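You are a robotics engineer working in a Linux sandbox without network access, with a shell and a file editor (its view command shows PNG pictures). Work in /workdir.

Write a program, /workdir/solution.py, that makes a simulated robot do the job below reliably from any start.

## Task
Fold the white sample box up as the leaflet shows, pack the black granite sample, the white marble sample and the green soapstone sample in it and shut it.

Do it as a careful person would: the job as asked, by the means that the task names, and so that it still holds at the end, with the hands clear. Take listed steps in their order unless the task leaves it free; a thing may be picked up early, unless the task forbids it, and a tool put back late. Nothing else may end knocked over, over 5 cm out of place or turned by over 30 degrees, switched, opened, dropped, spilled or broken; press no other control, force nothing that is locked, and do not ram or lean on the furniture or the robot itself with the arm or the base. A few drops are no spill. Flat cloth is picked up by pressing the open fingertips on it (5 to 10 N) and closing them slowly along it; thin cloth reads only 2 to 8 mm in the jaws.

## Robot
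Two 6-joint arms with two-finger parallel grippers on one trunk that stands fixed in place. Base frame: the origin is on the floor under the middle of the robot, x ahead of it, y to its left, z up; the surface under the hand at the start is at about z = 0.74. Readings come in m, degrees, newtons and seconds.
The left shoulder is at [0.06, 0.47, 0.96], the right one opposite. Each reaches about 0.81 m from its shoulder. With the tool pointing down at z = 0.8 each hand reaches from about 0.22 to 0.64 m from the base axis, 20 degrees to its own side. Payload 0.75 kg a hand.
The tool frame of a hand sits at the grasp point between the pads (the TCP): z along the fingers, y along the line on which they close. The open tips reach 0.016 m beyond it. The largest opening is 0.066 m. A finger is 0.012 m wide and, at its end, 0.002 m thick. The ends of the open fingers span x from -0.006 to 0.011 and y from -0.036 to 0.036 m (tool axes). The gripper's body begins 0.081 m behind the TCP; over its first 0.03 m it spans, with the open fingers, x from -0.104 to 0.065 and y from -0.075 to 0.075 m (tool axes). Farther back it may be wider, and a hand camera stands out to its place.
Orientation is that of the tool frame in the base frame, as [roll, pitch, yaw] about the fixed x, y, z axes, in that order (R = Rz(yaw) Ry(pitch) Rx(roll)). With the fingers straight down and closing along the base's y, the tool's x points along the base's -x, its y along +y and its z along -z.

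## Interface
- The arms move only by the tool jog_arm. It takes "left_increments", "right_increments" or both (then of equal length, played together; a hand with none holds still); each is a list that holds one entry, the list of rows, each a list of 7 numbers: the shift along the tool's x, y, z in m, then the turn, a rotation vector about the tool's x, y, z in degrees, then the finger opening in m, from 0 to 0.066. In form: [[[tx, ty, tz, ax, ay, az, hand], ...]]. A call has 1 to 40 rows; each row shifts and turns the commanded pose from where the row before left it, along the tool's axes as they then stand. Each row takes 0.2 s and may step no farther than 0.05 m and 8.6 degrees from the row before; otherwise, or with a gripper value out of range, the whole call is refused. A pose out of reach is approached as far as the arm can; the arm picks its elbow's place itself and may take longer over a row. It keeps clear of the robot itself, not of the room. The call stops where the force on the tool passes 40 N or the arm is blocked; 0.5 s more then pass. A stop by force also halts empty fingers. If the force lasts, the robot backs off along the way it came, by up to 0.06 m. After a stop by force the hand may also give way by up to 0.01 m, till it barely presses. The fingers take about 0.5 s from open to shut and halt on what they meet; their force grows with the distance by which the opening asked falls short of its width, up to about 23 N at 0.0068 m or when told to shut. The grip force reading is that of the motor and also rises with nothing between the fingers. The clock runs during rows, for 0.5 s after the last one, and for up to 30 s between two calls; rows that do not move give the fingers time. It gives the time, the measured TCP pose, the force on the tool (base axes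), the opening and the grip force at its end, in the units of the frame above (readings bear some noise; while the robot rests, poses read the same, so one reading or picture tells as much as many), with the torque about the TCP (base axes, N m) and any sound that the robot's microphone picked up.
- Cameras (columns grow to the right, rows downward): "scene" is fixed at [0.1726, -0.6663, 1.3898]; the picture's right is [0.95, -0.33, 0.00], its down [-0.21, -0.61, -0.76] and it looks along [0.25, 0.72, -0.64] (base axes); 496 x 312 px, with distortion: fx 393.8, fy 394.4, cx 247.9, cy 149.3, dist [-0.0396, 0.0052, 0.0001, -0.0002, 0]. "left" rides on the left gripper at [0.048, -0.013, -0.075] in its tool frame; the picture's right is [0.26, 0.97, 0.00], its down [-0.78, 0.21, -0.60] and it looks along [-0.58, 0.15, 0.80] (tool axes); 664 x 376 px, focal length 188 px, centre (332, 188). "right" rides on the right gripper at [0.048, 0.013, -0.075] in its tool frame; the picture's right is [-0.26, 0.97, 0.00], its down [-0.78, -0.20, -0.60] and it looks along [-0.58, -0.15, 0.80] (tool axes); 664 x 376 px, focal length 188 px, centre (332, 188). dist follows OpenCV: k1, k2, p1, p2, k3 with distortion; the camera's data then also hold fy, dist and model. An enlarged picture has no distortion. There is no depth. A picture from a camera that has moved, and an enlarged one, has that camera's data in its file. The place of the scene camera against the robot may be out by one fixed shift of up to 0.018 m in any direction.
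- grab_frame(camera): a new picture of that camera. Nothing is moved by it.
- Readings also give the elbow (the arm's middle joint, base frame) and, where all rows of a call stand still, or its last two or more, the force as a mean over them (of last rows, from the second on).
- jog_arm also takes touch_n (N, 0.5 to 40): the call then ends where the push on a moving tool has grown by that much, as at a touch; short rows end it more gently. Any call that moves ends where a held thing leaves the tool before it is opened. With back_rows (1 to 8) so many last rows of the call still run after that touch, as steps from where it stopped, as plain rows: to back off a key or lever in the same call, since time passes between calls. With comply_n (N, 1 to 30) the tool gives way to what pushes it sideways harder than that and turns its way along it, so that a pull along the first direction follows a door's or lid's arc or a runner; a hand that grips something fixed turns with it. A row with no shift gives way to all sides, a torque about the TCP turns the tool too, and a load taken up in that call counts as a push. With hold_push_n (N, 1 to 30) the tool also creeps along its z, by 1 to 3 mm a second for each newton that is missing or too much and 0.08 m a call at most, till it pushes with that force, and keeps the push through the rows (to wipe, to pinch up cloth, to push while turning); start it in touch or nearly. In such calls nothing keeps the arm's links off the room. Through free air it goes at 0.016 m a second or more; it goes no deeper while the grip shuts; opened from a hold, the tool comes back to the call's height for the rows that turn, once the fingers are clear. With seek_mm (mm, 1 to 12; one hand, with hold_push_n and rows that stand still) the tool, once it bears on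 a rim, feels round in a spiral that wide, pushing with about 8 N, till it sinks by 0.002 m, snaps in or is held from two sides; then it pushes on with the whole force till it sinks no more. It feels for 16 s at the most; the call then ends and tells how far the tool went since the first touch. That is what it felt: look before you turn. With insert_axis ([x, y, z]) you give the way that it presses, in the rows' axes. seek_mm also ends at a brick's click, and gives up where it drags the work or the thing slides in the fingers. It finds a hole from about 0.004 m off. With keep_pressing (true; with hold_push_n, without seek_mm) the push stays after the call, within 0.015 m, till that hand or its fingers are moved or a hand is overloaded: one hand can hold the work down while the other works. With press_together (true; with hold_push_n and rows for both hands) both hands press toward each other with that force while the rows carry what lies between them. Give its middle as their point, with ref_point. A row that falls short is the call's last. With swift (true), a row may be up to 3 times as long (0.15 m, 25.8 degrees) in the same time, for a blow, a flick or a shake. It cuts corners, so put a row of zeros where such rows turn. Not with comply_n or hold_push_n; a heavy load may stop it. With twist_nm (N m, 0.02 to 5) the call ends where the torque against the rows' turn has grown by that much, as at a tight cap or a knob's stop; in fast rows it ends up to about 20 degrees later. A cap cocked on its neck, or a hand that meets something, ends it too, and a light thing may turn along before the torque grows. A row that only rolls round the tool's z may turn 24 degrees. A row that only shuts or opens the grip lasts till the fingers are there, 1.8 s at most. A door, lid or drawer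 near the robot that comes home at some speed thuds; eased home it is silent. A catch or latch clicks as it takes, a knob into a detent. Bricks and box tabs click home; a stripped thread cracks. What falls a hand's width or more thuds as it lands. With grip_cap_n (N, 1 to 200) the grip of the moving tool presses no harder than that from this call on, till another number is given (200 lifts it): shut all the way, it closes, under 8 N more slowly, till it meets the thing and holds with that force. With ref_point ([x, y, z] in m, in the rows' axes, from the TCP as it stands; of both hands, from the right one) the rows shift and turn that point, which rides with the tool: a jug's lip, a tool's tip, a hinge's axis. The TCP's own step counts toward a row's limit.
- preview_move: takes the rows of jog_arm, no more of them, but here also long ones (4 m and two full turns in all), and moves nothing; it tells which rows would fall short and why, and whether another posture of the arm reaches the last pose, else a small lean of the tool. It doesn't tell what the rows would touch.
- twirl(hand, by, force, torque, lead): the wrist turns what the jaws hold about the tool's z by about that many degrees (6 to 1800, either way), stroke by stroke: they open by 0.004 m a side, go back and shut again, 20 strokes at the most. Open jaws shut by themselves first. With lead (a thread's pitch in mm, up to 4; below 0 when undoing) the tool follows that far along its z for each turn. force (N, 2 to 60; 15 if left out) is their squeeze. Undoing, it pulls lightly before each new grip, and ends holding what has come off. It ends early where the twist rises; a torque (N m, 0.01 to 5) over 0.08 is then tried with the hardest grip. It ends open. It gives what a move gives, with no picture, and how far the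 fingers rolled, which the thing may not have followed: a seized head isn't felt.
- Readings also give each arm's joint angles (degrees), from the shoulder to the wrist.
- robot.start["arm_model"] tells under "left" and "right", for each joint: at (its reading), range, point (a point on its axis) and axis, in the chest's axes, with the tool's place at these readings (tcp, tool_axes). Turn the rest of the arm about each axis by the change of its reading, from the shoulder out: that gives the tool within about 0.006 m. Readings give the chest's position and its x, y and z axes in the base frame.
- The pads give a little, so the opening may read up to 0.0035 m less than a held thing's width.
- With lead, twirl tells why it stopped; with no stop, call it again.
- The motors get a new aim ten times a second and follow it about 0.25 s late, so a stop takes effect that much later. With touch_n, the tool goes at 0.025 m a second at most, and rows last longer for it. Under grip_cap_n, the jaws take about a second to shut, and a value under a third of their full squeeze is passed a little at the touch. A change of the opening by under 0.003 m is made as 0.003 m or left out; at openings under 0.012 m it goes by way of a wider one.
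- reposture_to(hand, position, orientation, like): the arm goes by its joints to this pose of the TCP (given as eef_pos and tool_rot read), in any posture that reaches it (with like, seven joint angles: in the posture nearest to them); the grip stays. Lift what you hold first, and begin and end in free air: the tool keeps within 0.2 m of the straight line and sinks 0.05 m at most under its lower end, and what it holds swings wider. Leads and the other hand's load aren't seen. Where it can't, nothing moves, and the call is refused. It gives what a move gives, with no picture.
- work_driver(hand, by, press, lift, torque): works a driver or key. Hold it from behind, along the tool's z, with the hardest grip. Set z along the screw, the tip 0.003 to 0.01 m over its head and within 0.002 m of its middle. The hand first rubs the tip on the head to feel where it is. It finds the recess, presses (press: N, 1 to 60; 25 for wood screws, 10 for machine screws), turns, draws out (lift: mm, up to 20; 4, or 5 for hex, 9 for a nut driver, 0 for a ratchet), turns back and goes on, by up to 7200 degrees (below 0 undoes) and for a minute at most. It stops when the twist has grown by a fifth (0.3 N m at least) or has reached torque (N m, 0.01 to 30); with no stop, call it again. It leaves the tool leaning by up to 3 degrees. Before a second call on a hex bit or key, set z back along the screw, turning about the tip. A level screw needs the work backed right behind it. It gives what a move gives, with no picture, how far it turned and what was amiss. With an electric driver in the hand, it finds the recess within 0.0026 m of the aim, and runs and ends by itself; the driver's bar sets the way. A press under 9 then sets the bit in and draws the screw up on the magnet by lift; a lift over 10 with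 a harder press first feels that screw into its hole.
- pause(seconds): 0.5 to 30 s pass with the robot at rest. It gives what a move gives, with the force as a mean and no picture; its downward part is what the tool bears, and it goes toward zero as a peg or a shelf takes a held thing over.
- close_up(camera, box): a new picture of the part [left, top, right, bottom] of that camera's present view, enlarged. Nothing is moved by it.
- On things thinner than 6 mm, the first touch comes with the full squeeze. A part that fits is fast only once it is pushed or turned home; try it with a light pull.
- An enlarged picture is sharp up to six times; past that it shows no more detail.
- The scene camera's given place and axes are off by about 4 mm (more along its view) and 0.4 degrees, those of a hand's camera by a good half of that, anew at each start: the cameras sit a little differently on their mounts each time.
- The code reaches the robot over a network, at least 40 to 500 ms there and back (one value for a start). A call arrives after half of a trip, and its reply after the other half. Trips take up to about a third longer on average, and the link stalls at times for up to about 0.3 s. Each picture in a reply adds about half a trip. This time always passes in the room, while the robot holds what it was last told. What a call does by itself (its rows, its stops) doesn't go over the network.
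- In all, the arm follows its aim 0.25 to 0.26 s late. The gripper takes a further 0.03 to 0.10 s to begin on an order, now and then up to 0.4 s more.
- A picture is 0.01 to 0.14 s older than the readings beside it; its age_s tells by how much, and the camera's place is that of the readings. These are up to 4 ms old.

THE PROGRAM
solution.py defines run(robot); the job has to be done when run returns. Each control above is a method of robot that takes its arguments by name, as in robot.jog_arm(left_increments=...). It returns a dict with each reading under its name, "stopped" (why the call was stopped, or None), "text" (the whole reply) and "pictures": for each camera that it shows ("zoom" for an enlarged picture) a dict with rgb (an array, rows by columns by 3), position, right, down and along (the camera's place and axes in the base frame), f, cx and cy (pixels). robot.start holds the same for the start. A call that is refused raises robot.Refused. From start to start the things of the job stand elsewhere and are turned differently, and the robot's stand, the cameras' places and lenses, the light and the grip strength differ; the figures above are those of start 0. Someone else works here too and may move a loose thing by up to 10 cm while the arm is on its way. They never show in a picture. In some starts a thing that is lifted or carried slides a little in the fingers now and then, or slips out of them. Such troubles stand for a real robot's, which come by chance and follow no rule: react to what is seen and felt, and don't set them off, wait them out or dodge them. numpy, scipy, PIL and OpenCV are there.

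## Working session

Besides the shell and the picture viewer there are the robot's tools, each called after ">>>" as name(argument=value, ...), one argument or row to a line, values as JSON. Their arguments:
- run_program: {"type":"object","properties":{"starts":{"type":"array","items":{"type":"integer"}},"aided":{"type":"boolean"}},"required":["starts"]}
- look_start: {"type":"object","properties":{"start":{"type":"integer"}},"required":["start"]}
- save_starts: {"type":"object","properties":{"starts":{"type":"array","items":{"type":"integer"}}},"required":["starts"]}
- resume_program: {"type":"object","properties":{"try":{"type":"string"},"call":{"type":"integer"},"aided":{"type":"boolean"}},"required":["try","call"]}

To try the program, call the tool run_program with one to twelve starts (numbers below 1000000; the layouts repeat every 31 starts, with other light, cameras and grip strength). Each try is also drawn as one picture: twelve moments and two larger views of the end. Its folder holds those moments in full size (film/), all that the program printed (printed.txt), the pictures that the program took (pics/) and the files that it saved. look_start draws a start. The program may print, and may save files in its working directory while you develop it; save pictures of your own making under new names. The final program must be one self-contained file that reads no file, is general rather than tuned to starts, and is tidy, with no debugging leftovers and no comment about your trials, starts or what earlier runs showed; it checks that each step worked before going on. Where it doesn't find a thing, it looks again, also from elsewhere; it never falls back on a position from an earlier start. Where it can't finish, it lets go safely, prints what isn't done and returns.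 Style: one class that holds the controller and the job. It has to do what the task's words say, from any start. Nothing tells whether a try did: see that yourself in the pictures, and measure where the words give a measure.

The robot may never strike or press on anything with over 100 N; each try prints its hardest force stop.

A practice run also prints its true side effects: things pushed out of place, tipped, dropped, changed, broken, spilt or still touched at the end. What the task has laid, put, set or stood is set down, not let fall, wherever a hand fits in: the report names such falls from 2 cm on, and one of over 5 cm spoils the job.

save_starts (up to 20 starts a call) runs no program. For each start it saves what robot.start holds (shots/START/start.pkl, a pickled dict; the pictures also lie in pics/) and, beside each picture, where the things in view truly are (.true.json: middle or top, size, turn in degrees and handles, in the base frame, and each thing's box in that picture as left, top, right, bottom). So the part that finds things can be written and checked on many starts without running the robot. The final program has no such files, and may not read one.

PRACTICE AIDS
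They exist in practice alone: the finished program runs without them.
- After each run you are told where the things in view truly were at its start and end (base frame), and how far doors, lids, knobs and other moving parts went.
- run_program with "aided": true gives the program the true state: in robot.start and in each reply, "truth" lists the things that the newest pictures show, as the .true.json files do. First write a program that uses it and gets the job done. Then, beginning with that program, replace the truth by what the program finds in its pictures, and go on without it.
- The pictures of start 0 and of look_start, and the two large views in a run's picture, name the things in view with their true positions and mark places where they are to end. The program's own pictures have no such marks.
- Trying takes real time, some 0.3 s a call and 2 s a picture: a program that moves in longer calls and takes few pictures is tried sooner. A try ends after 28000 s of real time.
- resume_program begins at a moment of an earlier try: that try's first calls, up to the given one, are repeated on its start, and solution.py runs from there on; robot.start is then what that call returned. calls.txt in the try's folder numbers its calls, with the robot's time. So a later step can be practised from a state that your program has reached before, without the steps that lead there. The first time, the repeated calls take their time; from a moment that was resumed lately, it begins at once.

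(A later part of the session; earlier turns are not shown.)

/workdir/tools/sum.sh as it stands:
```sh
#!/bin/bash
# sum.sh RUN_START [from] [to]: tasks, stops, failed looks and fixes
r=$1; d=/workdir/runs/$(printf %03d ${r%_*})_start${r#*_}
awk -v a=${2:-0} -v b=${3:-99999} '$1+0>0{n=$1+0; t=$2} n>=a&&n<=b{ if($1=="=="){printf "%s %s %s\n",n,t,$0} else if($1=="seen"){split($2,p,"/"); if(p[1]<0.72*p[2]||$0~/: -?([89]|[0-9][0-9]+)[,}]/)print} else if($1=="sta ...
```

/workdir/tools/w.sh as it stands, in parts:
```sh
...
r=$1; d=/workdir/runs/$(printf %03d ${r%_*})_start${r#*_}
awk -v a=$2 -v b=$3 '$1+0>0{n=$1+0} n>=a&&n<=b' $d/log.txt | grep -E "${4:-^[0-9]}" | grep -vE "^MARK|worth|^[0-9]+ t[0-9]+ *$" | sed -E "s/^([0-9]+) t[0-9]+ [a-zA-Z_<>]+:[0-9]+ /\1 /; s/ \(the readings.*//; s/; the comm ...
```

>>> run_program(
  starts=[63,77,100,101,103,107,113,114,123,96],
  aided=true,
)

```text
start 63: the program ran to its end; ended at 1370 s after 506 calls; force stops 1, the hardest at 40 N; side effects: none; picture: runs/062_start63/film.png
truly, at the start (base frame, m): white sample box middle [0.432, 0.06, 0.741], turned 143.0 degrees; black granite sample middle [0.353, 0.415, 0.749], turned -112.0 degrees; white sample box inside top [0.431, 0.058, 0.743], turned 143.0 degrees; white marble sample middle [0.517, 0.371, 0.749], turned -106.0 degrees; green soapstone sample middle [0.342, -0.324, 0.749], turned -62.0 degrees; white sample box right front ear middle [0.384, 0.218, 0.741], turned to -0.0 degrees (shut 90.0, open 0.0); white sample box inner wall middle [0.521, 0.176, 0.741], turned to 0.0 degrees (shut 90.0, open 0.0); white sample box lid middle [0.322, -0.086, 0.741], turned to -0.0 degrees (shut 90.0, open 0.0); white sample box wall top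 middle [0.505, 0.155, 0.741], turned to -0.0 degrees (shut 90.0, open 0.0); white sample box right lid wing middle [0.221, -0.013, 0.741], turned to 0.0 degrees (shut 90.0, open 0.0); white sample box back wall middle [0.375, -0.015, 0.741], turned to -0.0 degrees (shut 90.0, open 0.0); white sample box front wall middle [0.49, 0.135, 0.741], turned to -0.0 degrees (shut 90.0, open 0.0); white sample box lid flap middle [0.27, -0.154, 0.741], turned to 0.0 degrees (shut 90.0, open 0.0); white sample box right back ear middle [0.269, 0.066, 0.741], turned to 0.0 degrees (shut 90.0, open 0.0); white sample box right side middle [0.326, 0.141, 0.741], turned to 0.0 degrees (shut 90.0, open 0.0); white sample box left lid wing middle [0.419, -0.163, 0.741], turned to 0.0 degrees (shut 90.0, open 0.0)
truly, at the end (base frame, m): white sample box inside top [0.399, 0.049, 0.743], turned 180.0 degrees; white sample box wall top middle [0.4, 0.12, 0.787], turned to 90.4 degrees (shut 90.0, open 0.0); white sample box front wall middle [0.4, 0.123, 0.764], turned to 89.3 degrees (shut 90.0, open 0.0); white sample box inner wall middle [0.4, 0.116, 0.764], turned to 88.7 degrees (shut 90.0, open 0.0); white sample box lid flap middle [0.4, 0.111, 0.769], turned to 87.2 degrees (shut 90.0, open 0.0); white sample box lid middle [0.399, 0.044, 0.787], turned to 92.3 degrees (shut 90.0, open 0.0); white sample box right lid wing middle [0.295, 0.048, 0.77], turned to 99.7 degrees (shut 90.0, open 0.0); white sample box right side middle [0.288, 0.052, 0.764], turned to 89.4 degrees (shut 90.0, open 0.0); white sample box back wall middle [0.399, -0.022, 0.764], turned to 87.3 degrees (shut 90.0, open 0.0); white sample box left side middle [0.511, 0.05, 0.764], turned to 89.4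 degrees (shut 90.0, open 0.0)
truly, parts that move: white sample box right front ear turns from 90 (shut) to 0 (open) degrees: -0 at the start, -40.2 to 158.9 on the way, 89.6 at the end; white sample box inner wall turns from 90 (shut) to 0 (open) degrees: 0 at the start, 0 to 109.9 on the way, 88.7 at the end; white sample box lid turns from 90 (shut) to 0 (open) degrees: -0 at the start, -1.5 to 92.3 on the way, 92.3 at the end; white sample box wall top turns from 90 (shut) to 0 (open) degrees: -0 at the start, -0 to 97.7 on the way, 90.4 at the end; white sample box right lid wing turns from 90 (shut) to 0 (open) degrees: 0 at the start, 0 to 172 on the way, 99.7 at the end; white sample box back wall turns from 90 (shut) to 0 (open) degrees: -0 at the start, -0.3 to 90.7 on the way, 87.3 at the end; white sample box front wall turns from 90 (shut) to 0 (open) degrees: -0 at the start, -0.1 to 91.6 on the way, 89.3 at the end; white sample box lid flap turns from 90 (shut) to 0 (open) degrees: 0 at the start, 0 to 127.7 on the way, 87.2 at the end
The box is folded, packed and shut.

start 77: the program ran to its end; ended at 1327 s after 497 calls; force stops 0; side effects: none; picture: runs/062_start77/film.png
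truly, at the start (base frame, m): white sample box middle [0.426, 0.088, 0.741], turned -168.0 degrees; black granite sample middle [0.504, 0.407, 0.749], turned -175.0 degrees; white sample box inside top [0.426, 0.087, 0.743], turned -168.0 degrees; white marble sample middle [0.539, 0.274, 0.749], turned 96.0 degrees; green soapstone sample middle [0.403, -0.325, 0.749], turned -14.0 degrees; white sample box inner wall middle [0.396, 0.231, 0.741], turned to 0.0 degrees (shut 90.0, open 0.0); white sample box right lid wing middle [0.343, -0.119, 0.741], turned to 0.0 degrees (shut 90.0, open 0.0); white sample box wall top middle [0.401, 0.206, 0.741], turned to -0.0 degrees (shut 90.0, open 0.0); white sample box right back ear middle [0.314, -0.031, 0.741], turned to 0.0 degrees (shut 90.0, open 0.0); white sample box front wall middle [0.407, 0.181, 0.741], turned to -0.0 degrees (shut 90.0, open 0.0); white sample box right front ear middle [0.275, 0.156, 0.741], turned to -0.0 degrees (shut 90.0, open 0.0); white sample box lid middle [0.464, -0.091, 0.741], turned to -0.0 degrees (shut 90.0, open 0.0); white sample box back wall middle [0.445, -0.004, 0.741], turned to -0.0 degrees (shut 90.0, open 0.0); white sample box right side middle [0.295, 0.061, 0.741], turned to 0.0 degrees (shut 90.0, open 0.0); white sample box lid flap middle [0.481, -0.174, 0.741], turned to 0.0 degrees (shut 90.0, open 0.0); white sample box left front ear middle [0.537, 0.211, 0.741], turned to -0.0 degrees (shut 90.0, open 0.0)
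truly, at the end (base frame, m): white sample box inside top [0.379, -0.042, 0.743], turned 166.0 degrees; white sample box back wall middle [0.362, -0.111, 0.764], turned to 87.4 degrees (shut 90.0, open 0.0); white sample box lid middle [0.378, -0.047, 0.785], turned to 93.9 degrees (shut 90.0, open 0.0); white sample box wall top middle [0.396, 0.026, 0.787], turned to 90.5 degrees (shut 90.0, open 0.0); white sample box left side middle [0.488, -0.068, 0.764], turned to 89.6 degrees (shut 90.0, open 0.0); white sample box right lid wing middle [0.278, -0.019, 0.768], turned to 100.1 degrees (shut 90.0, open 0.0); white sample box front wall middle [0.397, 0.029, 0.764], turned to 89.3 degrees (shut 90.0, open 0.0); white sample box inner wall middle [0.395, 0.022, 0.764], turned to 88.6 degrees (shut 90.0, open 0.0); white sample box right side middle [0.271, -0.013, 0.764], turned to 89.7 degrees (shut 90.0, open 0.0); white sample box lid flap middle [0.394, 0.018, 0.765], turned to 85.8 degrees (shut 90.0, open 0.0)
truly, parts that move: white sample box inner wall turns from 90 (shut) to 0 (open) degrees: 0 at the start, 0 to 102.8 on the way, 88.6 at the end; white sample box right lid wing turns from 90 (shut) to 0 (open) degrees: 0 at the start, 0 to 172 on the way, 100.1 at the end; white sample box wall top turns from 90 (shut) to 0 (open) degrees: -0 at the start, -0.1 to 96.2 on the way, 90.5 at the end; white sample box right back ear turns from 90 (shut) to 0 (open) degrees: 0 at the start, -78.9 to 172 on the way, 90.2 at the end; white sample box front wall turns from 90 (shut) to 0 (open) degrees: -0 at the start, -0.1 to 92.9 on the way, 89.3 at the end; white sample box right front ear turns from 90 (shut) to 0 (open) degrees: -0 at the start, -78.9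 to 172 on the way, 89.6 at the end; white sample box lid turns from 90 (shut) to 0 (open) degrees: -0 at the start, -1.9 to 93.9 on the way, 93.9 at the end; white sample box back wall turns from 90 (shut) to 0 (open) degrees: -0 at the start, -0.6 to 90.7 on the way, 87.4 at the end
The box is folded, packed and shut.

start 100: the program ran to its end; ended at 1330 s after 522 calls; force stops 1, the hardest at 40 N; side effects: none; picture: runs/062_start100/film.png
truly, at the start (base frame, m): white sample box middle [0.368, 0.106, 0.741], turned 146.0 degrees; black granite sample middle [0.489, 0.392, 0.749], turned 154.0 degrees; white sample box inside top [0.367, 0.104, 0.743], turned 146.0 degrees; white marble sample middle [0.349, 0.346, 0.749], turned -96.0 degrees; green soapstone sample middle [0.317, -0.328, 0.749], turned 23.0 degrees; white sample box right front ear middle [0.312, 0.261, 0.741], turned to -0.0 degrees (shut 90.0, open 0.0); white sample box inner wall middle [0.45, 0.226, 0.741], turned to -0.0 degrees (shut 90.0, open 0.0); white sample box wall top middle [0.436, 0.205, 0.741], turned to -0.0 degrees (shut 90.0, open 0.0); white sample box front wall middle [0.421, 0.184, 0.741], turned to -0.0 degrees (shut 90.0, open 0.0); white sample box right side middle [0.257, 0.182, 0.741], turned to 0.0 degrees (shut 90.0, open 0.0); white sample box lid middle [0.264, -0.045, 0.741], turned to -0.0 degrees (shut 90.0, open 0.0); white sample box back wall middle [0.314, 0.028, 0.741], turned to -0.0 degrees (shut 90.0, open 0.0); white sample box lid flap middle [0.216, -0.115, 0.741], turned to 0.0 degrees (shut 90.0, open 0.0); white sample box left lid wing middle [0.365, -0.118, 0.741], turned to 0.0 degrees (shut 90.0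, open 0.0); white sample box left back ear middle [0.425, -0.047, 0.741], turned to 0.0 degrees (shut 90.0, open 0.0); white sample box right lid wing middle [0.16, 0.023, 0.741], turned to 0.0 degrees (shut 90.0, open 0.0)
truly, at the end (base frame, m): white sample box inside top [0.409, 0.049, 0.743], turned -180.0 degrees; white sample box wall top middle [0.408, 0.119, 0.787], turned to 88.9 degrees (shut 90.0, open 0.0); white sample box front wall middle [0.408, 0.122, 0.764], turned to 89.3 degrees (shut 90.0, open 0.0); white sample box inner wall middle [0.408, 0.115, 0.765], turned to 90.2 degrees (shut 90.0, open 0.0); white sample box lid flap middle [0.408, 0.111, 0.762], turned to 86.3 degrees (shut 90.0, open 0.0); white sample box right side middle [0.297, 0.05, 0.764], turned to 89.5 degrees (shut 90.0, open 0.0); white sample box lid middle [0.409, 0.045, 0.783], turned to 93.7 degrees (shut 90.0, open 0.0); white sample box back wall middle [0.409, -0.021, 0.764], turned to 89.2 degrees (shut 90.0, open 0.0); white sample box left lid wing middle [0.513, 0.047, 0.766], turned to 99.7 degrees (shut 90.0, open 0.0); white sample box left side middle [0.52, 0.051, 0.764], turned to 89.5 degrees (shut 90.0, open 0.0)
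truly, parts that move: white sample box right front ear turns from 90 (shut) to 0 (open) degrees: -0 at the start, -34.4 to 171.7 on the way, 89.6 at the end; white sample box inner wall turns from 90 (shut) to 0 (open) degrees: -0 at the start, -0 to 109.9 on the way, 90.2 at the end; white sample box wall top turns from 90 (shut) to 0 (open) degrees: -0 at the start, -0 to 96.7 on the way, 88.9 at the end; white sample box front wall turns from 90 (shut) to 0 (open) degrees: -0 at the start, -0.1 to 94.1 on the way, 89.3 at the end; white sample box right side turns from 90 (shut) to 0 (open) degrees: 0 at the start, 0 to 146.3 on the way, 89.5 at the end; white sample box lid turns from 90 (shut) to 0 (open) degrees: -0 at the start, -1.6 to 93.7 on the way, 93.7 at the end; white sample box back wall turns from 90 (shut) to 0 (open) degrees: -0 at the start, -0.4 to 90.7 on the way, 89.2 at the end; white sample box lid flap turns from 90 (shut) to 0 (open) degrees: 0 at the start, 0 to 114.5 on the way, 86.3 at the end
The box is folded, packed and shut.

start 101: the program ran to its end; ended at 1320 s after 476 calls; force stops 2, the hardest at 40 N; side effects: none; picture: runs/062_start101/film.png
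truly, at the start (base frame, m): white sample box middle [0.346, 0.047, 0.741], turned -168.0 degrees; black granite sample middle [0.344, 0.432, 0.749], turned 77.0 degrees; white sample box inside top [0.346, 0.045, 0.743], turned -168.0 degrees; white marble sample middle [0.45, 0.278, 0.749], turned 104.0 degrees; green soapstone sample middle [0.393, -0.402, 0.749], turned 17.0 degrees; white sample box right back ear middle [0.234, -0.073, 0.741], turned to 0.0 degrees (shut 90.0, open 0.0); white sample box inner wall middle [0.315, 0.189, 0.741], turned to 0.0 degrees (shut 90.0, open 0.0); white sample box back wall middle [0.365, -0.045, 0.741], turned to -0.0 degrees (shut 90.0, open 0.0); white sample box wall top middle [0.32, 0.165, 0.741], turned to -0.0 degrees (shut 90.0, open 0.0); white sample box right side middle [0.214, 0.019, 0.741], turned to 0.0 degrees (shut 90.0, open 0.0); white sample box right lid wing middle [0.264, -0.161, 0.741], turned to 0.0 degrees (shut 90.0, open 0.0); white sample box left front ear middle [0.456, 0.17, 0.741], turned to -0.0 degrees (shut 90.0, open 0.0); white sample box front wall middle [0.326, 0.139, 0.741], turned to -0.0 degrees (shut 90.0, open 0.0); white sample box lid middle [0.384, -0.132, 0.741], turned to -0.0 degrees (shut 90.0, open 0.0); white sample box right front ear middle [0.194, 0.113, 0.741], turned to -0.0 degrees (shut 90.0, open 0.0); white sample box lid flap middle [0.402, -0.215, 0.741], turned to 0.0 degrees (shut 90.0, open 0.0)
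truly, at the end (base frame, m): white sample box inside top [0.408, 0.002, 0.743], turned 178.0 degrees; white sample box wall top middle [0.41, 0.072, 0.787], turned to 85.6 degrees (shut 90.0, open 0.0); white sample box front wall middle [0.41, 0.075, 0.764], turned to 89.3 degrees (shut 90.0, open 0.0); white sample box back wall middle [0.406, -0.069, 0.764], turned to 87.4 degrees (shut 90.0, open 0.0); white sample box inner wall middle [0.41, 0.068, 0.765], turned to 93.5 degrees (shut 90.0, open 0.0); white sample box lid flap middle [0.41, 0.064, 0.769], turned to 87.4 degrees (shut 90.0, open 0.0); white sample box lid middle [0.408, -0.004, 0.787], turned to 92.1 degrees (shut 90.0, open 0.0); white sample box right side middle [0.297, 0.006, 0.764], turned to 89.2 degrees (shut 90.0, open 0.0); white sample box left side middle [0.52, 0.0, 0.764], turned to 89.2 degrees (shut 90.0, open 0.0)
truly, parts that move: white sample box right back ear turns from 90 (shut) to 0 (open) degrees: 0 at the start, -78.8 to 172 on the way, 91.5 at the end; white sample box inner wall turns from 90 (shut) to 0 (open) degrees: 0 at the start, 0 to 110.1 on the way, 93.5 at the end; white sample box back wall turns from 90 (shut) to 0 (open) degrees: -0 at the start, -0.1 to 90.7 on the way, 87.4 at the end; white sample box wall top turns from 90 (shut) to 0 (open) degrees: -0 at the start, -0.3 to 96.4 on the way, 85.6 at the end; white sample box right side turns from 90 (shut) to 0 (open) degrees: 0 at the start, 0 to 160.9 on the way, 89.2 at the end; white sample box right lid wing turns from 90 (shut) to 0 (open) degrees: 0 at the start, 0 to 172 on the way, 100.3 at the end; white sample box left front ear turns from 90 (shut) to 0 (open) degrees: -0 at the start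, -77.8 to 166.8 on the way, 89.6 at the end; white sample box front wall turns from 90 (shut) to 0 (open) degrees: -0 at the start, -0.1 to 91.3 on the way, 89.3 at the end
The box is folded, packed and shut.

start 103: the program ran to its end; ended at 1332 s after 475 calls; force stops 1, the hardest at 40 N; side effects: none; picture: runs/062_start103/film.png
truly, at the start (base frame, m): white sample box middle [0.314, 0.192, 0.741], turned -156.0 degrees; black granite sample middle [0.49, 0.372, 0.749], turned -78.0 degrees; white sample box inside top [0.315, 0.19, 0.743], turned -156.0 degrees; white marble sample middle [0.284, 0.488, 0.749], turned 171.0 degrees; green soapstone sample middle [0.428, -0.228, 0.749], turned -144.0 degrees; white sample box right back ear middle [0.231, 0.051, 0.741], turned to 0.0 degrees (shut 90.0, open 0.0); white sample box right lid wing middle [0.278, -0.029, 0.741], turned to 0.0 degrees (shut 90.0, open 0.0); white sample box back wall middle [0.353, 0.106, 0.741], turned to -0.0 degrees (shut 90.0, open 0.0); white sample box lid middle [0.39, 0.025, 0.741], turned to -0.0 degrees (shut 90.0, open 0.0); white sample box right side middle [0.192, 0.136, 0.741], turned to 0.0 degrees (shut 90.0, open 0.0); white sample box lid flap middle [0.425, -0.052, 0.741], turned to 0.0 degrees (shut 90.0, open 0.0); white sample box left front ear middle [0.396, 0.335, 0.741], turned to -0.0 degrees (shut 90.0, open 0.0); white sample box left lid wing middle [0.504, 0.074, 0.741], turned to 0.0 degrees (shut 90.0, open 0.0); white sample box left back ear middle [0.475, 0.162, 0.741], turned to 0.0 degrees (shut 90.0, open 0.0); white sample box front wall middle [0.275, 0.278, 0.741], turned to -0.0 degrees (shut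 90.0, open 0.0); white sample box inner wall middle [0.254, 0.324, 0.741], turned to 0.0 degrees (shut 90.0, open 0.0)
truly, at the end (base frame, m): white sample box inside top [0.343, 0.101, 0.743], turned -151.0 degrees; white sample box wall top middle [0.309, 0.163, 0.787], turned to 89.5 degrees (shut 90.0, open 0.0); white sample box front wall middle [0.307, 0.165, 0.764], turned to 89.3 degrees (shut 90.0, open 0.0); white sample box inner wall middle [0.311, 0.159, 0.765], turned to 89.6 degrees (shut 90.0, open 0.0); white sample box left side middle [0.44, 0.156, 0.764], turned to 89.5 degrees (shut 90.0, open 0.0); white sample box lid middle [0.345, 0.096, 0.786], turned to 93.0 degrees (shut 90.0, open 0.0); white sample box right lid wing middle [0.253, 0.049, 0.769], turned to 100.0 degrees (shut 90.0, open 0.0); white sample box right side middle [0.244, 0.049, 0.764], turned to 89.5 degrees (shut 90.0, open 0.0); white sample box back wall middle [0.377, 0.039, 0.764], turned to 87.3 degrees (shut 90.0, open 0.0); leaflet middle [0.715, 0.193, 0.873], turned -105.0 degrees
truly, parts that move: white sample box right back ear turns from 90 (shut) to 0 (open) degrees: 0 at the start, -40.2 to 172 on the way, 95.5 at the end; white sample box right lid wing turns from 90 (shut) to 0 (open) degrees: 0 at the start, 0 to 172 on the way, 100 at the end; white sample box back wall turns from 90 (shut) to 0 (open) degrees: -0 at the start, -0.1 to 90.7 on the way, 87.3 at the end; white sample box lid turns from 90 (shut) to 0 (open) degrees: -0 at the start, -1.7 to 93 on the way, 93 at the end; white sample box right side turns from 90 (shut) to 0 (open) degrees: 0 at the start, 0 to 147.5 on the way, 89.5 at the end; white sample box lid flap turns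 from 90 (shut) to 0 (open) degrees: 0 at the start, 0 to 131.1 on the way, 86.6 at the end; white sample box left front ear turns from 90 (shut) to 0 (open) degrees: -0 at the start, -78.8 to 161.6 on the way, 89.6 at the end; white sample box left lid wing turns from 90 (shut) to 0 (open) degrees: 0 at the start, 0 to 172 on the way, 100.6 at the end
The box is folded, packed and shut.

start 107: the program ran to its end; ended at 1106 s after 336 calls; force stops 1, the hardest at 40 N; side effects: sample box right dust is still touched; picture: runs/062_start107/film.png
truly, at the start (base frame, m): white sample box middle [0.42, 0.112, 0.741], turned 155.0 degrees; black granite sample middle [0.318, 0.325, 0.749], turned -14.0 degrees; white sample box inside top [0.42, 0.111, 0.743], turned 155.0 degrees; white marble sample middle [0.629, 0.296, 0.749], turned 39.0 degrees; green soapstone sample middle [0.403, -0.268, 0.749], turned 126.0 degrees; white sample box lid middle [0.342, -0.054, 0.741], turned to -0.0 degrees (shut 90.0, open 0.0); white sample box back wall middle [0.38, 0.027, 0.741], turned to -0.0 degrees (shut 90.0, open 0.0); white sample box lid flap middle [0.306, -0.13, 0.741], turned to 0.0 degrees (shut 90.0, open 0.0); white sample box right lid wing middle [0.229, -0.003, 0.741], turned to 0.0 degrees (shut 90.0, open 0.0); white sample box left lid wing middle [0.453, -0.109, 0.741], turned to 0.0 degrees (shut 90.0, open 0.0); white sample box right back ear middle [0.259, 0.085, 0.741], turned to 0.0 degrees (shut 90.0, open 0.0); white sample box right front ear middle [0.34, 0.257, 0.741], turned to -0.0 degrees (shut 90.0, open 0.0); white sample box left back ear middle [0.501, -0.03, 0.741], turned to 0.0 degrees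 (shut 90.0, open 0.0); white sample box right side middle [0.299, 0.169, 0.741], turned to 0.0 degrees (shut 90.0, open 0.0); white sample box wall top middle [0.472, 0.221, 0.741], turned to -0.0 degrees (shut 90.0, open 0.0); white sample box inner wall middle [0.482, 0.244, 0.741], turned to 0.0 degrees (shut 90.0, open 0.0)
truly, at the end (base frame, m): white sample box middle [0.338, 0.039, 0.766], turned 134.0 degrees; black granite sample middle [0.318, 0.325, 0.749], turned -14.0 degrees; white sample box inside top [0.336, 0.038, 0.768], turned 134.0 degrees; white marble sample middle [0.629, 0.296, 0.749], turned 39.0 degrees; green soapstone sample middle [0.403, -0.268, 0.749], turned 126.0 degrees; white sample box right front ear middle [0.322, 0.149, 0.784], turned to 88.1 degrees (shut 90.0, open 0.0); white sample box inner wall middle [0.41, 0.125, 0.826], turned to 58.1 degrees (shut 90.0, open 0.0); white sample box left lid wing middle [0.296, -0.18, 0.759], turned to 0.1 degrees (shut 90.0, open 0.0); white sample box wall top middle [0.412, 0.121, 0.802], turned to 1.3 degrees (shut 90.0, open 0.0); white sample box front wall middle [0.399, 0.105, 0.788], turned to 28.6 degrees (shut 90.0, open 0.0); white sample box right side middle [0.255, 0.12, 0.768], turned to 84.2 degrees (shut 90.0, open 0.0); white sample box left back ear middle [0.342, -0.074, 0.796], turned to 77.6 degrees (shut 90.0, open 0.0); white sample box left side middle [0.411, -0.039, 0.808], turned to 86.2 degrees (shut 90.0, open 0.0); white sample box lid flap middle [0.155, -0.151, 0.722], turned to 0.0 degrees (shut 90.0, open 0.0); white sample box left front ear middle [0.441, 0.031, 0.813], turned to 83.6 degrees (shut 90.0, open 0.0); white sample box lid middle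 [0.212, -0.091, 0.738], turned to -1.4 degrees (shut 90.0, open 0.0)
truly, parts that move: white sample box lid turns from 90 (shut) to 0 (open) degrees: -0 at the start, -1.4 to 0.6 on the way, -1.4 at the end; white sample box back wall turns from 90 (shut) to 0 (open) degrees: -0 at the start, -2.8 to 3.7 on the way, -2.7 at the end; white sample box lid flap turns from 90 (shut) to 0 (open) degrees: 0 at the start, 0 to 0 on the way, 0 at the end; white sample box right lid wing turns from 90 (shut) to 0 (open) degrees: 0 at the start, 0 to 2.6 on the way, 2.2 at the end; white sample box left lid wing turns from 90 (shut) to 0 (open) degrees: 0 at the start, 0 to 0.1 on the way, 0.1 at the end; white sample box right back ear turns from 90 (shut) to 0 (open) degrees: 0 at the start, -59.4 to 150.6 on the way, 77.6 at the end; white sample box right front ear turns from 90 (shut) to 0 (open) degrees: -0 at the start, -59.4 to 171.7 on the way, 88.1 at the end; white sample box left back ear turns from 90 (shut) to 0 (open) degrees: 0 at the start, -78 to 150.5 on the way, 77.6 at the end
Not done: lock the front wall, fold the wings and the flap, pack the samples, shut the lid (the box cannot be made out).

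start 113: the program ran to its end; ended at 389 s after 155 calls; force stops 6, the hardest at 52 N; side effects: none; picture: runs/062_start113/film.png
truly, at the start (base frame, m): white sample box middle [0.396, 0.148, 0.741], turned 177.0 degrees; black granite sample middle [0.333, 0.367, 0.749], turned -150.0 degrees; white sample box inside top [0.395, 0.146, 0.743], turned 177.0 degrees; white marble sample middle [0.608, 0.276, 0.749], turned 126.0 degrees; green soapstone sample middle [0.339, -0.402, 0.749], turned -141.0 degrees; white sample box inner wall middle [0.402, 0.293, 0.741], turned to 0.0 degrees (shut 90.0, open 0.0); white sample box wall top middle [0.401, 0.268, 0.741], turned to -0.0 degrees (shut 90.0, open 0.0); white sample box front wall middle [0.4, 0.242, 0.741], turned to -0.0 degrees (shut 90.0, open 0.0); white sample box left front ear middle [0.534, 0.238, 0.741], turned to -0.0 degrees (shut 90.0, open 0.0); white sample box right front ear middle [0.266, 0.251, 0.741], turned to -0.0 degrees (shut 90.0, open 0.0); white sample box right lid wing middle [0.263, -0.032, 0.741], turned to 0.0 degrees (shut 90.0, open 0.0); white sample box left side middle [0.53, 0.141, 0.741], turned to 0.0 degrees (shut 90.0, open 0.0); white sample box right back ear middle [0.257, 0.06, 0.741], turned to 0.0 degrees (shut 90.0, open 0.0); white sample box lid middle [0.387, -0.035, 0.741], turned to -0.0 degrees (shut 90.0, open 0.0); white sample box right side middle [0.262, 0.154, 0.741], turned to 0.0 degrees (shut 90.0, open 0.0); white sample box back wall middle [0.391, 0.054, 0.741], turned to -0.0 degrees (shut 90.0, open 0.0)
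truly, at the end (base frame, m): white sample box middle [0.387, 0.134, 0.742], turned 169.0 degrees; black granite sample middle [0.333, 0.367, 0.749], turned -150.0 degrees; white sample box inside top [0.387, 0.133, 0.743], turned 169.0 degrees; white marble sample middle [0.608, 0.276, 0.749], turned 126.0 degrees; green soapstone sample middle [0.339, -0.402, 0.749], turned -141.0 degrees; white sample box right front ear middle [0.275, 0.256, 0.742], turned to 0.1 degrees (shut 90.0, open 0.0); white sample box inner wall middle [0.416, 0.277, 0.742], turned to -0.0 degrees (shut 90.0, open 0.0); white sample box wall top middle [0.411, 0.252, 0.742], turned to -0.0 degrees (shut 90.0, open 0.0); white sample box front wall middle [0.406, 0.227, 0.742], turned to 0.1 degrees (shut 90.0, open 0.0); white sample box right side middle [0.256, 0.161, 0.742], turned to 0.0 degrees (shut 90.0, open 0.0); white sample box lid flap middle [0.335, -0.128, 0.741], turned to 0.0 degrees (shut 90.0, open 0.0); white sample box left front ear middle [0.532, 0.197, 0.764], turned to -40.3 degrees (shut 90.0, open 0.0); white sample box left side middle [0.496, 0.113, 0.764], turned to 91.2 degrees (shut 90.0, open 0.0); white sample box right back ear middle [0.238, 0.069, 0.742], turned to 0.1 degrees (shut 90.0, open 0.0); white sample box lid middle [0.351, -0.045, 0.742], turned to 0.0 degrees (shut 90.0, open 0.0); white sample box back wall middle [0.369, 0.042, 0.742], turned to -0.0 degrees (shut 90.0, open 0.0)
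truly, parts that move: white sample box inner wall turns from 90 (shut) to 0 (open) degrees: 0 at the start, 0 to 0 on the way, -0 at the end; white sample box wall top turns from 90 (shut) to 0 (open) degrees: -0 at the start, -0 to -0 on the way, -0 at the end; white sample box front wall turns from 90 (shut) to 0 (open) degrees: -0 at the start, -0 to 0.1 on the way, 0.1 at the end; white sample box left front ear turns from 90 (shut) to 0 (open) degrees: -0 at the start, -77.2 to -0 on the way, -40.3 at the end; white sample box right front ear turns from 90 (shut) to 0 (open) degrees: -0 at the start, -0 to 0.1 on the way, 0.1 at the end; white sample box right lid wing turns from 90 (shut) to 0 (open) degrees: 0 at the start, 0 to 0 on the way, 0 at the end; white sample box left side turns from 90 (shut) to 0 (open) degrees: 0 at the start, 0 to 160.4 on the way, 91.2 at the end; white sample box right back ear turns from 90 (shut) to 0 (open) degrees: 0 at the start, 0 to 0.1 on the way, 0.1 at the end
Not done: raise the sides, fold the ears in, lock the front wall, fold the wings and the flap, pack the samples, shut the lid (failed to fold the sideR).

start 114: the program ran to its end; ended at 1445 s after 545 calls; force stops 1, the hardest at 40 N; side effects: none; picture: runs/062_start114/film.png
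truly, at the start (base frame, m): white sample box middle [0.358, 0.124, 0.741], turned 151.0 degrees; black granite sample middle [0.479, 0.426, 0.749], turned -177.0 degrees; white sample box inside top [0.357, 0.122, 0.743], turned 151.0 degrees; white marble sample middle [0.345, 0.388, 0.749], turned -84.0 degrees; green soapstone sample middle [0.463, -0.277, 0.749], turned 31.0 degrees; white sample box back wall middle [0.313, 0.041, 0.741], turned to -0.0 degrees (shut 90.0, open 0.0); white sample box lid middle [0.271, -0.037, 0.741], turned to -0.0 degrees (shut 90.0, open 0.0); white sample box right lid wing middle [0.161, 0.019, 0.741], turned to 0.0 degrees (shut 90.0, open 0.0); white sample box lid flap middle [0.23, -0.112, 0.741], turned to 0.0 degrees (shut 90.0, open 0.0); white sample box right back ear middle [0.196, 0.105, 0.741], turned to 0.0 degrees (shut 90.0, open 0.0); white sample box left lid wing middle [0.378, -0.099, 0.741], turned to 0.0 degrees (shut 90.0, open 0.0); white sample box left back ear middle [0.431, -0.023, 0.741], turned to 0.0 degrees (shut 90.0, open 0.0); white sample box inner wall middle [0.428, 0.251, 0.741], turned to -0.0 degrees (shut 90.0, open 0.0); white sample box right side middle [0.24, 0.188, 0.741], turned to 0.0 degrees (shut 90.0, open 0.0); white sample box wall top middle [0.416, 0.229, 0.741], turned to -0.0 degrees (shut 90.0, open 0.0); white sample box left side middle [0.476, 0.06, 0.741], turned to 0.0 degrees (shut 90.0, open 0.0)
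truly, at the end (base frame, m): white sample box inside top [0.361, 0.05, 0.743], turned -166.0 degrees; white sample box wall top middle [0.344, 0.118, 0.787], turned to 88.6 degrees (shut 90.0, open 0.0); white sample box front wall middle [0.344, 0.121, 0.764], turned to 89.3 degrees (shut 90.0, open 0.0); white sample box lid flap middle [0.346, 0.11, 0.762], turned to 84.7 degrees (shut 90.0, open 0.0); white sample box lid middle [0.362, 0.045, 0.783], turned to 95.0 degrees (shut 90.0, open 0.0); white sample box left side middle [0.469, 0.078, 0.764], turned to 89.6 degrees (shut 90.0, open 0.0); white sample box right lid wing middle [0.261, 0.022, 0.766], turned to 99.9 degrees (shut 90.0, open 0.0); white sample box right side middle [0.252, 0.025, 0.764], turned to 89.6 degrees (shut 90.0, open 0.0); white sample box back wall middle [0.378, -0.019, 0.764], turned to 87.8 degrees (shut 90.0, open 0.0)
truly, parts that move: white sample box back wall turns from 90 (shut) to 0 (open) degrees: -0 at the start, -0.3 to 90.8 on the way, 87.8 at the end; white sample box lid turns from 90 (shut) to 0 (open) degrees: -0 at the start, -1.8 to 95 on the way, 95 at the end; white sample box right lid wing turns from 90 (shut) to 0 (open) degrees: 0 at the start, 0 to 172 on the way, 99.9 at the end; white sample box lid flap turns from 90 (shut) to 0 (open) degrees: 0 at the start, 0 to 124.8 on the way, 84.7 at the end; white sample box right back ear turns from 90 (shut) to 0 (open) degrees: 0 at the start, -40.6 to 172 on the way, 96.7 at the end; white sample box left lid wing turns from 90 (shut) to 0 (open) degrees: 0 at the start, 0 to 172 on the way, 100.1 at the end; white sample box left back ear turns from 90 (shut) to 0 (open) degrees: 0 at the start,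 -78.3 to 172 on the way, 89.4 at the end; white sample box inner wall turns from 90 (shut) to 0 (open) degrees: -0 at the start, -0 to 109.6 on the way, 90.5 at the end
The box is folded, packed and shut.

start 123: the program ran to its end; ended at 1382 s after 474 calls; force stops 1, the hardest at 40 N; side effects: none; picture: runs/062_start123/film.png
truly, at the start (base frame, m): white sample box middle [0.351, -0.037, 0.741], turned 29.0 degrees; black granite sample middle [0.375, 0.397, 0.749], turned -90.0 degrees; white sample box inside top [0.35, -0.036, 0.743], turned 29.0 degrees; white marble sample middle [0.437, 0.307, 0.749], turned -132.0 degrees; green soapstone sample middle [0.362, -0.36, 0.749], turned -14.0 degrees; white sample box right lid wing middle [0.368, 0.186, 0.741], turned to 0.0 degrees (shut 90.0, open 0.0); white sample box left side middle [0.234, -0.103, 0.741], turned to 0.0 degrees (shut 90.0, open 0.0); white sample box right back ear middle [0.422, 0.11, 0.741], turned to 0.0 degrees (shut 90.0, open 0.0); white sample box lid flap middle [0.22, 0.196, 0.741], turned to 0.0 degrees (shut 90.0, open 0.0); white sample box lid middle [0.261, 0.122, 0.741], turned to -0.0 degrees (shut 90.0, open 0.0); white sample box left back ear middle [0.188, -0.021, 0.741], turned to 0.0 degrees (shut 90.0, open 0.0); white sample box back wall middle [0.305, 0.045, 0.741], turned to -0.0 degrees (shut 90.0, open 0.0); white sample box left front ear middle [0.282, -0.187, 0.741], turned to -0.0 degrees (shut 90.0, open 0.0); white sample box front wall middle [0.397, -0.119, 0.741], turned to -0.0 degrees (shut 90.0, open 0.0); white sample box wall top middle [0.41, -0.142, 0.741], turned to -0.0 degrees (shut 90.0, open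 0.0); white sample box inner wall middle [0.422, -0.164, 0.741], turned to 0.0 degrees (shut 90.0, open 0.0)
truly, at the end (base frame, m): white sample box inside top [0.367, -0.004, 0.743], turned 14.0 degrees; white sample box wall top middle [0.384, -0.072, 0.786], turned to 90.6 degrees (shut 90.0, open 0.0); white sample box front wall middle [0.385, -0.076, 0.764], turned to 89.3 degrees (shut 90.0, open 0.0); white sample box back wall middle [0.35, 0.064, 0.764], turned to 87.5 degrees (shut 90.0, open 0.0); white sample box inner wall middle [0.383, -0.069, 0.764], turned to 88.5 degrees (shut 90.0, open 0.0); white sample box lid flap middle [0.382, -0.064, 0.767], turned to 86.6 degrees (shut 90.0, open 0.0); white sample box left side middle [0.259, -0.033, 0.764], turned to 89.7 degrees (shut 90.0, open 0.0); white sample box lid middle [0.366, 0.001, 0.786], turned to 93.0 degrees (shut 90.0, open 0.0)
truly, parts that move: white sample box right lid wing turns from 90 (shut) to 0 (open) degrees: 0 at the start, 0 to 172 on the way, 100.8 at the end; white sample box left side turns from 90 (shut) to 0 (open) degrees: 0 at the start, 0 to 147.2 on the way, 89.7 at the end; white sample box right back ear turns from 90 (shut) to 0 (open) degrees: 0 at the start, -77 to 172 on the way, 91.8 at the end; white sample box lid flap turns from 90 (shut) to 0 (open) degrees: 0 at the start, 0 to 131.1 on the way, 86.6 at the end; white sample box lid turns from 90 (shut) to 0 (open) degrees: -0 at the start, -1.5 to 93.1 on the way, 93 at the end; white sample box left back ear turns from 90 (shut) to 0 (open) degrees: 0 at the start, -37.2 to 172 on the way, 91.9 at the end; white sample box back wall turns from 90 (shut) to 0 (open) degrees: -0 at the start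, -0.3 to 90.7 on the way, 87.5 at the end; white sample box left front ear turns from 90 (shut) to 0 (open) degrees: -0 at the start, -37.3 to 168.6 on the way, 89.6 at the end
The box is folded, packed and shut.

start 96: the program ran to its end; ended at 1269 s after 509 calls; force stops 1, the hardest at 40 N; side effects: none; picture: runs/062_start96/film.png
truly, at the start (base frame, m): white sample box middle [0.405, 0.0, 0.741], turned -9.0 degrees; black granite sample middle [0.312, 0.329, 0.749], turned -43.0 degrees; white sample box inside top [0.405, 0.001, 0.743], turned -9.0 degrees; white marble sample middle [0.494, 0.339, 0.749], turned -98.0 degrees; green soapstone sample middle [0.366, -0.353, 0.749], turned -104.0 degrees; white sample box left lid wing middle [0.312, 0.203, 0.741], turned to 0.0 degrees (shut 90.0, open 0.0); white sample box lid middle [0.434, 0.181, 0.741], turned to 0.0 degrees (shut 90.0, open 0.0); white sample box lid flap middle [0.448, 0.264, 0.741], turned to 0.0 degrees (shut 90.0, open 0.0); white sample box back wall middle [0.42, 0.093, 0.741], turned to -0.0 degrees (shut 90.0, open 0.0); white sample box left back ear middle [0.288, 0.114, 0.741], turned to 0.0 degrees (shut 90.0, open 0.0); white sample box wall top middle [0.386, -0.119, 0.741], turned to -0.0 degrees (shut 90.0, open 0.0); white sample box front wall middle [0.39, -0.093, 0.741], turned to -0.0 degrees (shut 90.0, open 0.0); white sample box inner wall middle [0.382, -0.144, 0.741], turned to 0.0 degrees (shut 90.0, open 0.0); white sample box left front ear middle [0.257, -0.074, 0.741], turned to -0.0 degrees (shut 90.0, open 0.0); white sample box left side middle [0.272, 0.021, 0.741], turned to 0.0 degrees (shut 90.0, open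 0.0); white sample box right lid wing middle [0.557, 0.164, 0.741], turned to 0.0 degrees (shut 90.0, open 0.0)
truly, at the end (base frame, m): white sample box inside top [0.379, -0.006, 0.743], turned 8.0 degrees; white sample box wall top middle [0.389, -0.076, 0.786], turned to 90.7 degrees (shut 90.0, open 0.0); white sample box front wall middle [0.389, -0.079, 0.764], turned to 89.3 degrees (shut 90.0, open 0.0); white sample box back wall middle [0.369, 0.064, 0.764], turned to 87.4 degrees (shut 90.0, open 0.0); white sample box lid flap middle [0.388, -0.068, 0.768], turned to 86.6 degrees (shut 90.0, open 0.0); white sample box left side middle [0.269, -0.023, 0.764], turned to 89.6 degrees (shut 90.0, open 0.0); white sample box left lid wing middle [0.275, -0.018, 0.769], turned to 98.8 degrees (shut 90.0, open 0.0); white sample box lid middle [0.378, -0.001, 0.786], turned to 92.9 degrees (shut 90.0, open 0.0); white sample box right side middle [0.49, 0.007, 0.764], turned to 89.6 degrees (shut 90.0, open 0.0); leaflet middle [0.698, 0.13, 0.873], turned -97.0 degrees
truly, parts that move: white sample box left lid wing turns from 90 (shut) to 0 (open) degrees: 0 at the start, 0 to 172 on the way, 98.8 at the end; white sample box lid turns from 90 (shut) to 0 (open) degrees: 0 at the start, -1.7 to 93.3 on the way, 92.9 at the end; white sample box lid flap turns from 90 (shut) to 0 (open) degrees: 0 at the start, 0 to 136.4 on the way, 86.6 at the end; white sample box back wall turns from 90 (shut) to 0 (open) degrees: -0 at the start, -0.6 to 90.7 on the way, 87.4 at the end; white sample box left back ear turns from 90 (shut) to 0 (open) degrees: 0 at the start, -78.9 to 172 on the way, 90.6 at the end; white sample box wall top turns from 90 (shut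) to 0 (open) degrees: -0 at the start, -0 to 97.8 on the way, 90.7 at the end; white sample box front wall turns from 90 (shut) to 0 (open) degrees: -0 at the start, -0.1 to 92.2 on the way, 89.3 at the end; white sample box inner wall turns from 90 (shut) to 0 (open) degrees: 0 at the start, -0.1 to 110.5 on the way, 88.4 at the end
The box is folded, packed and shut.
```

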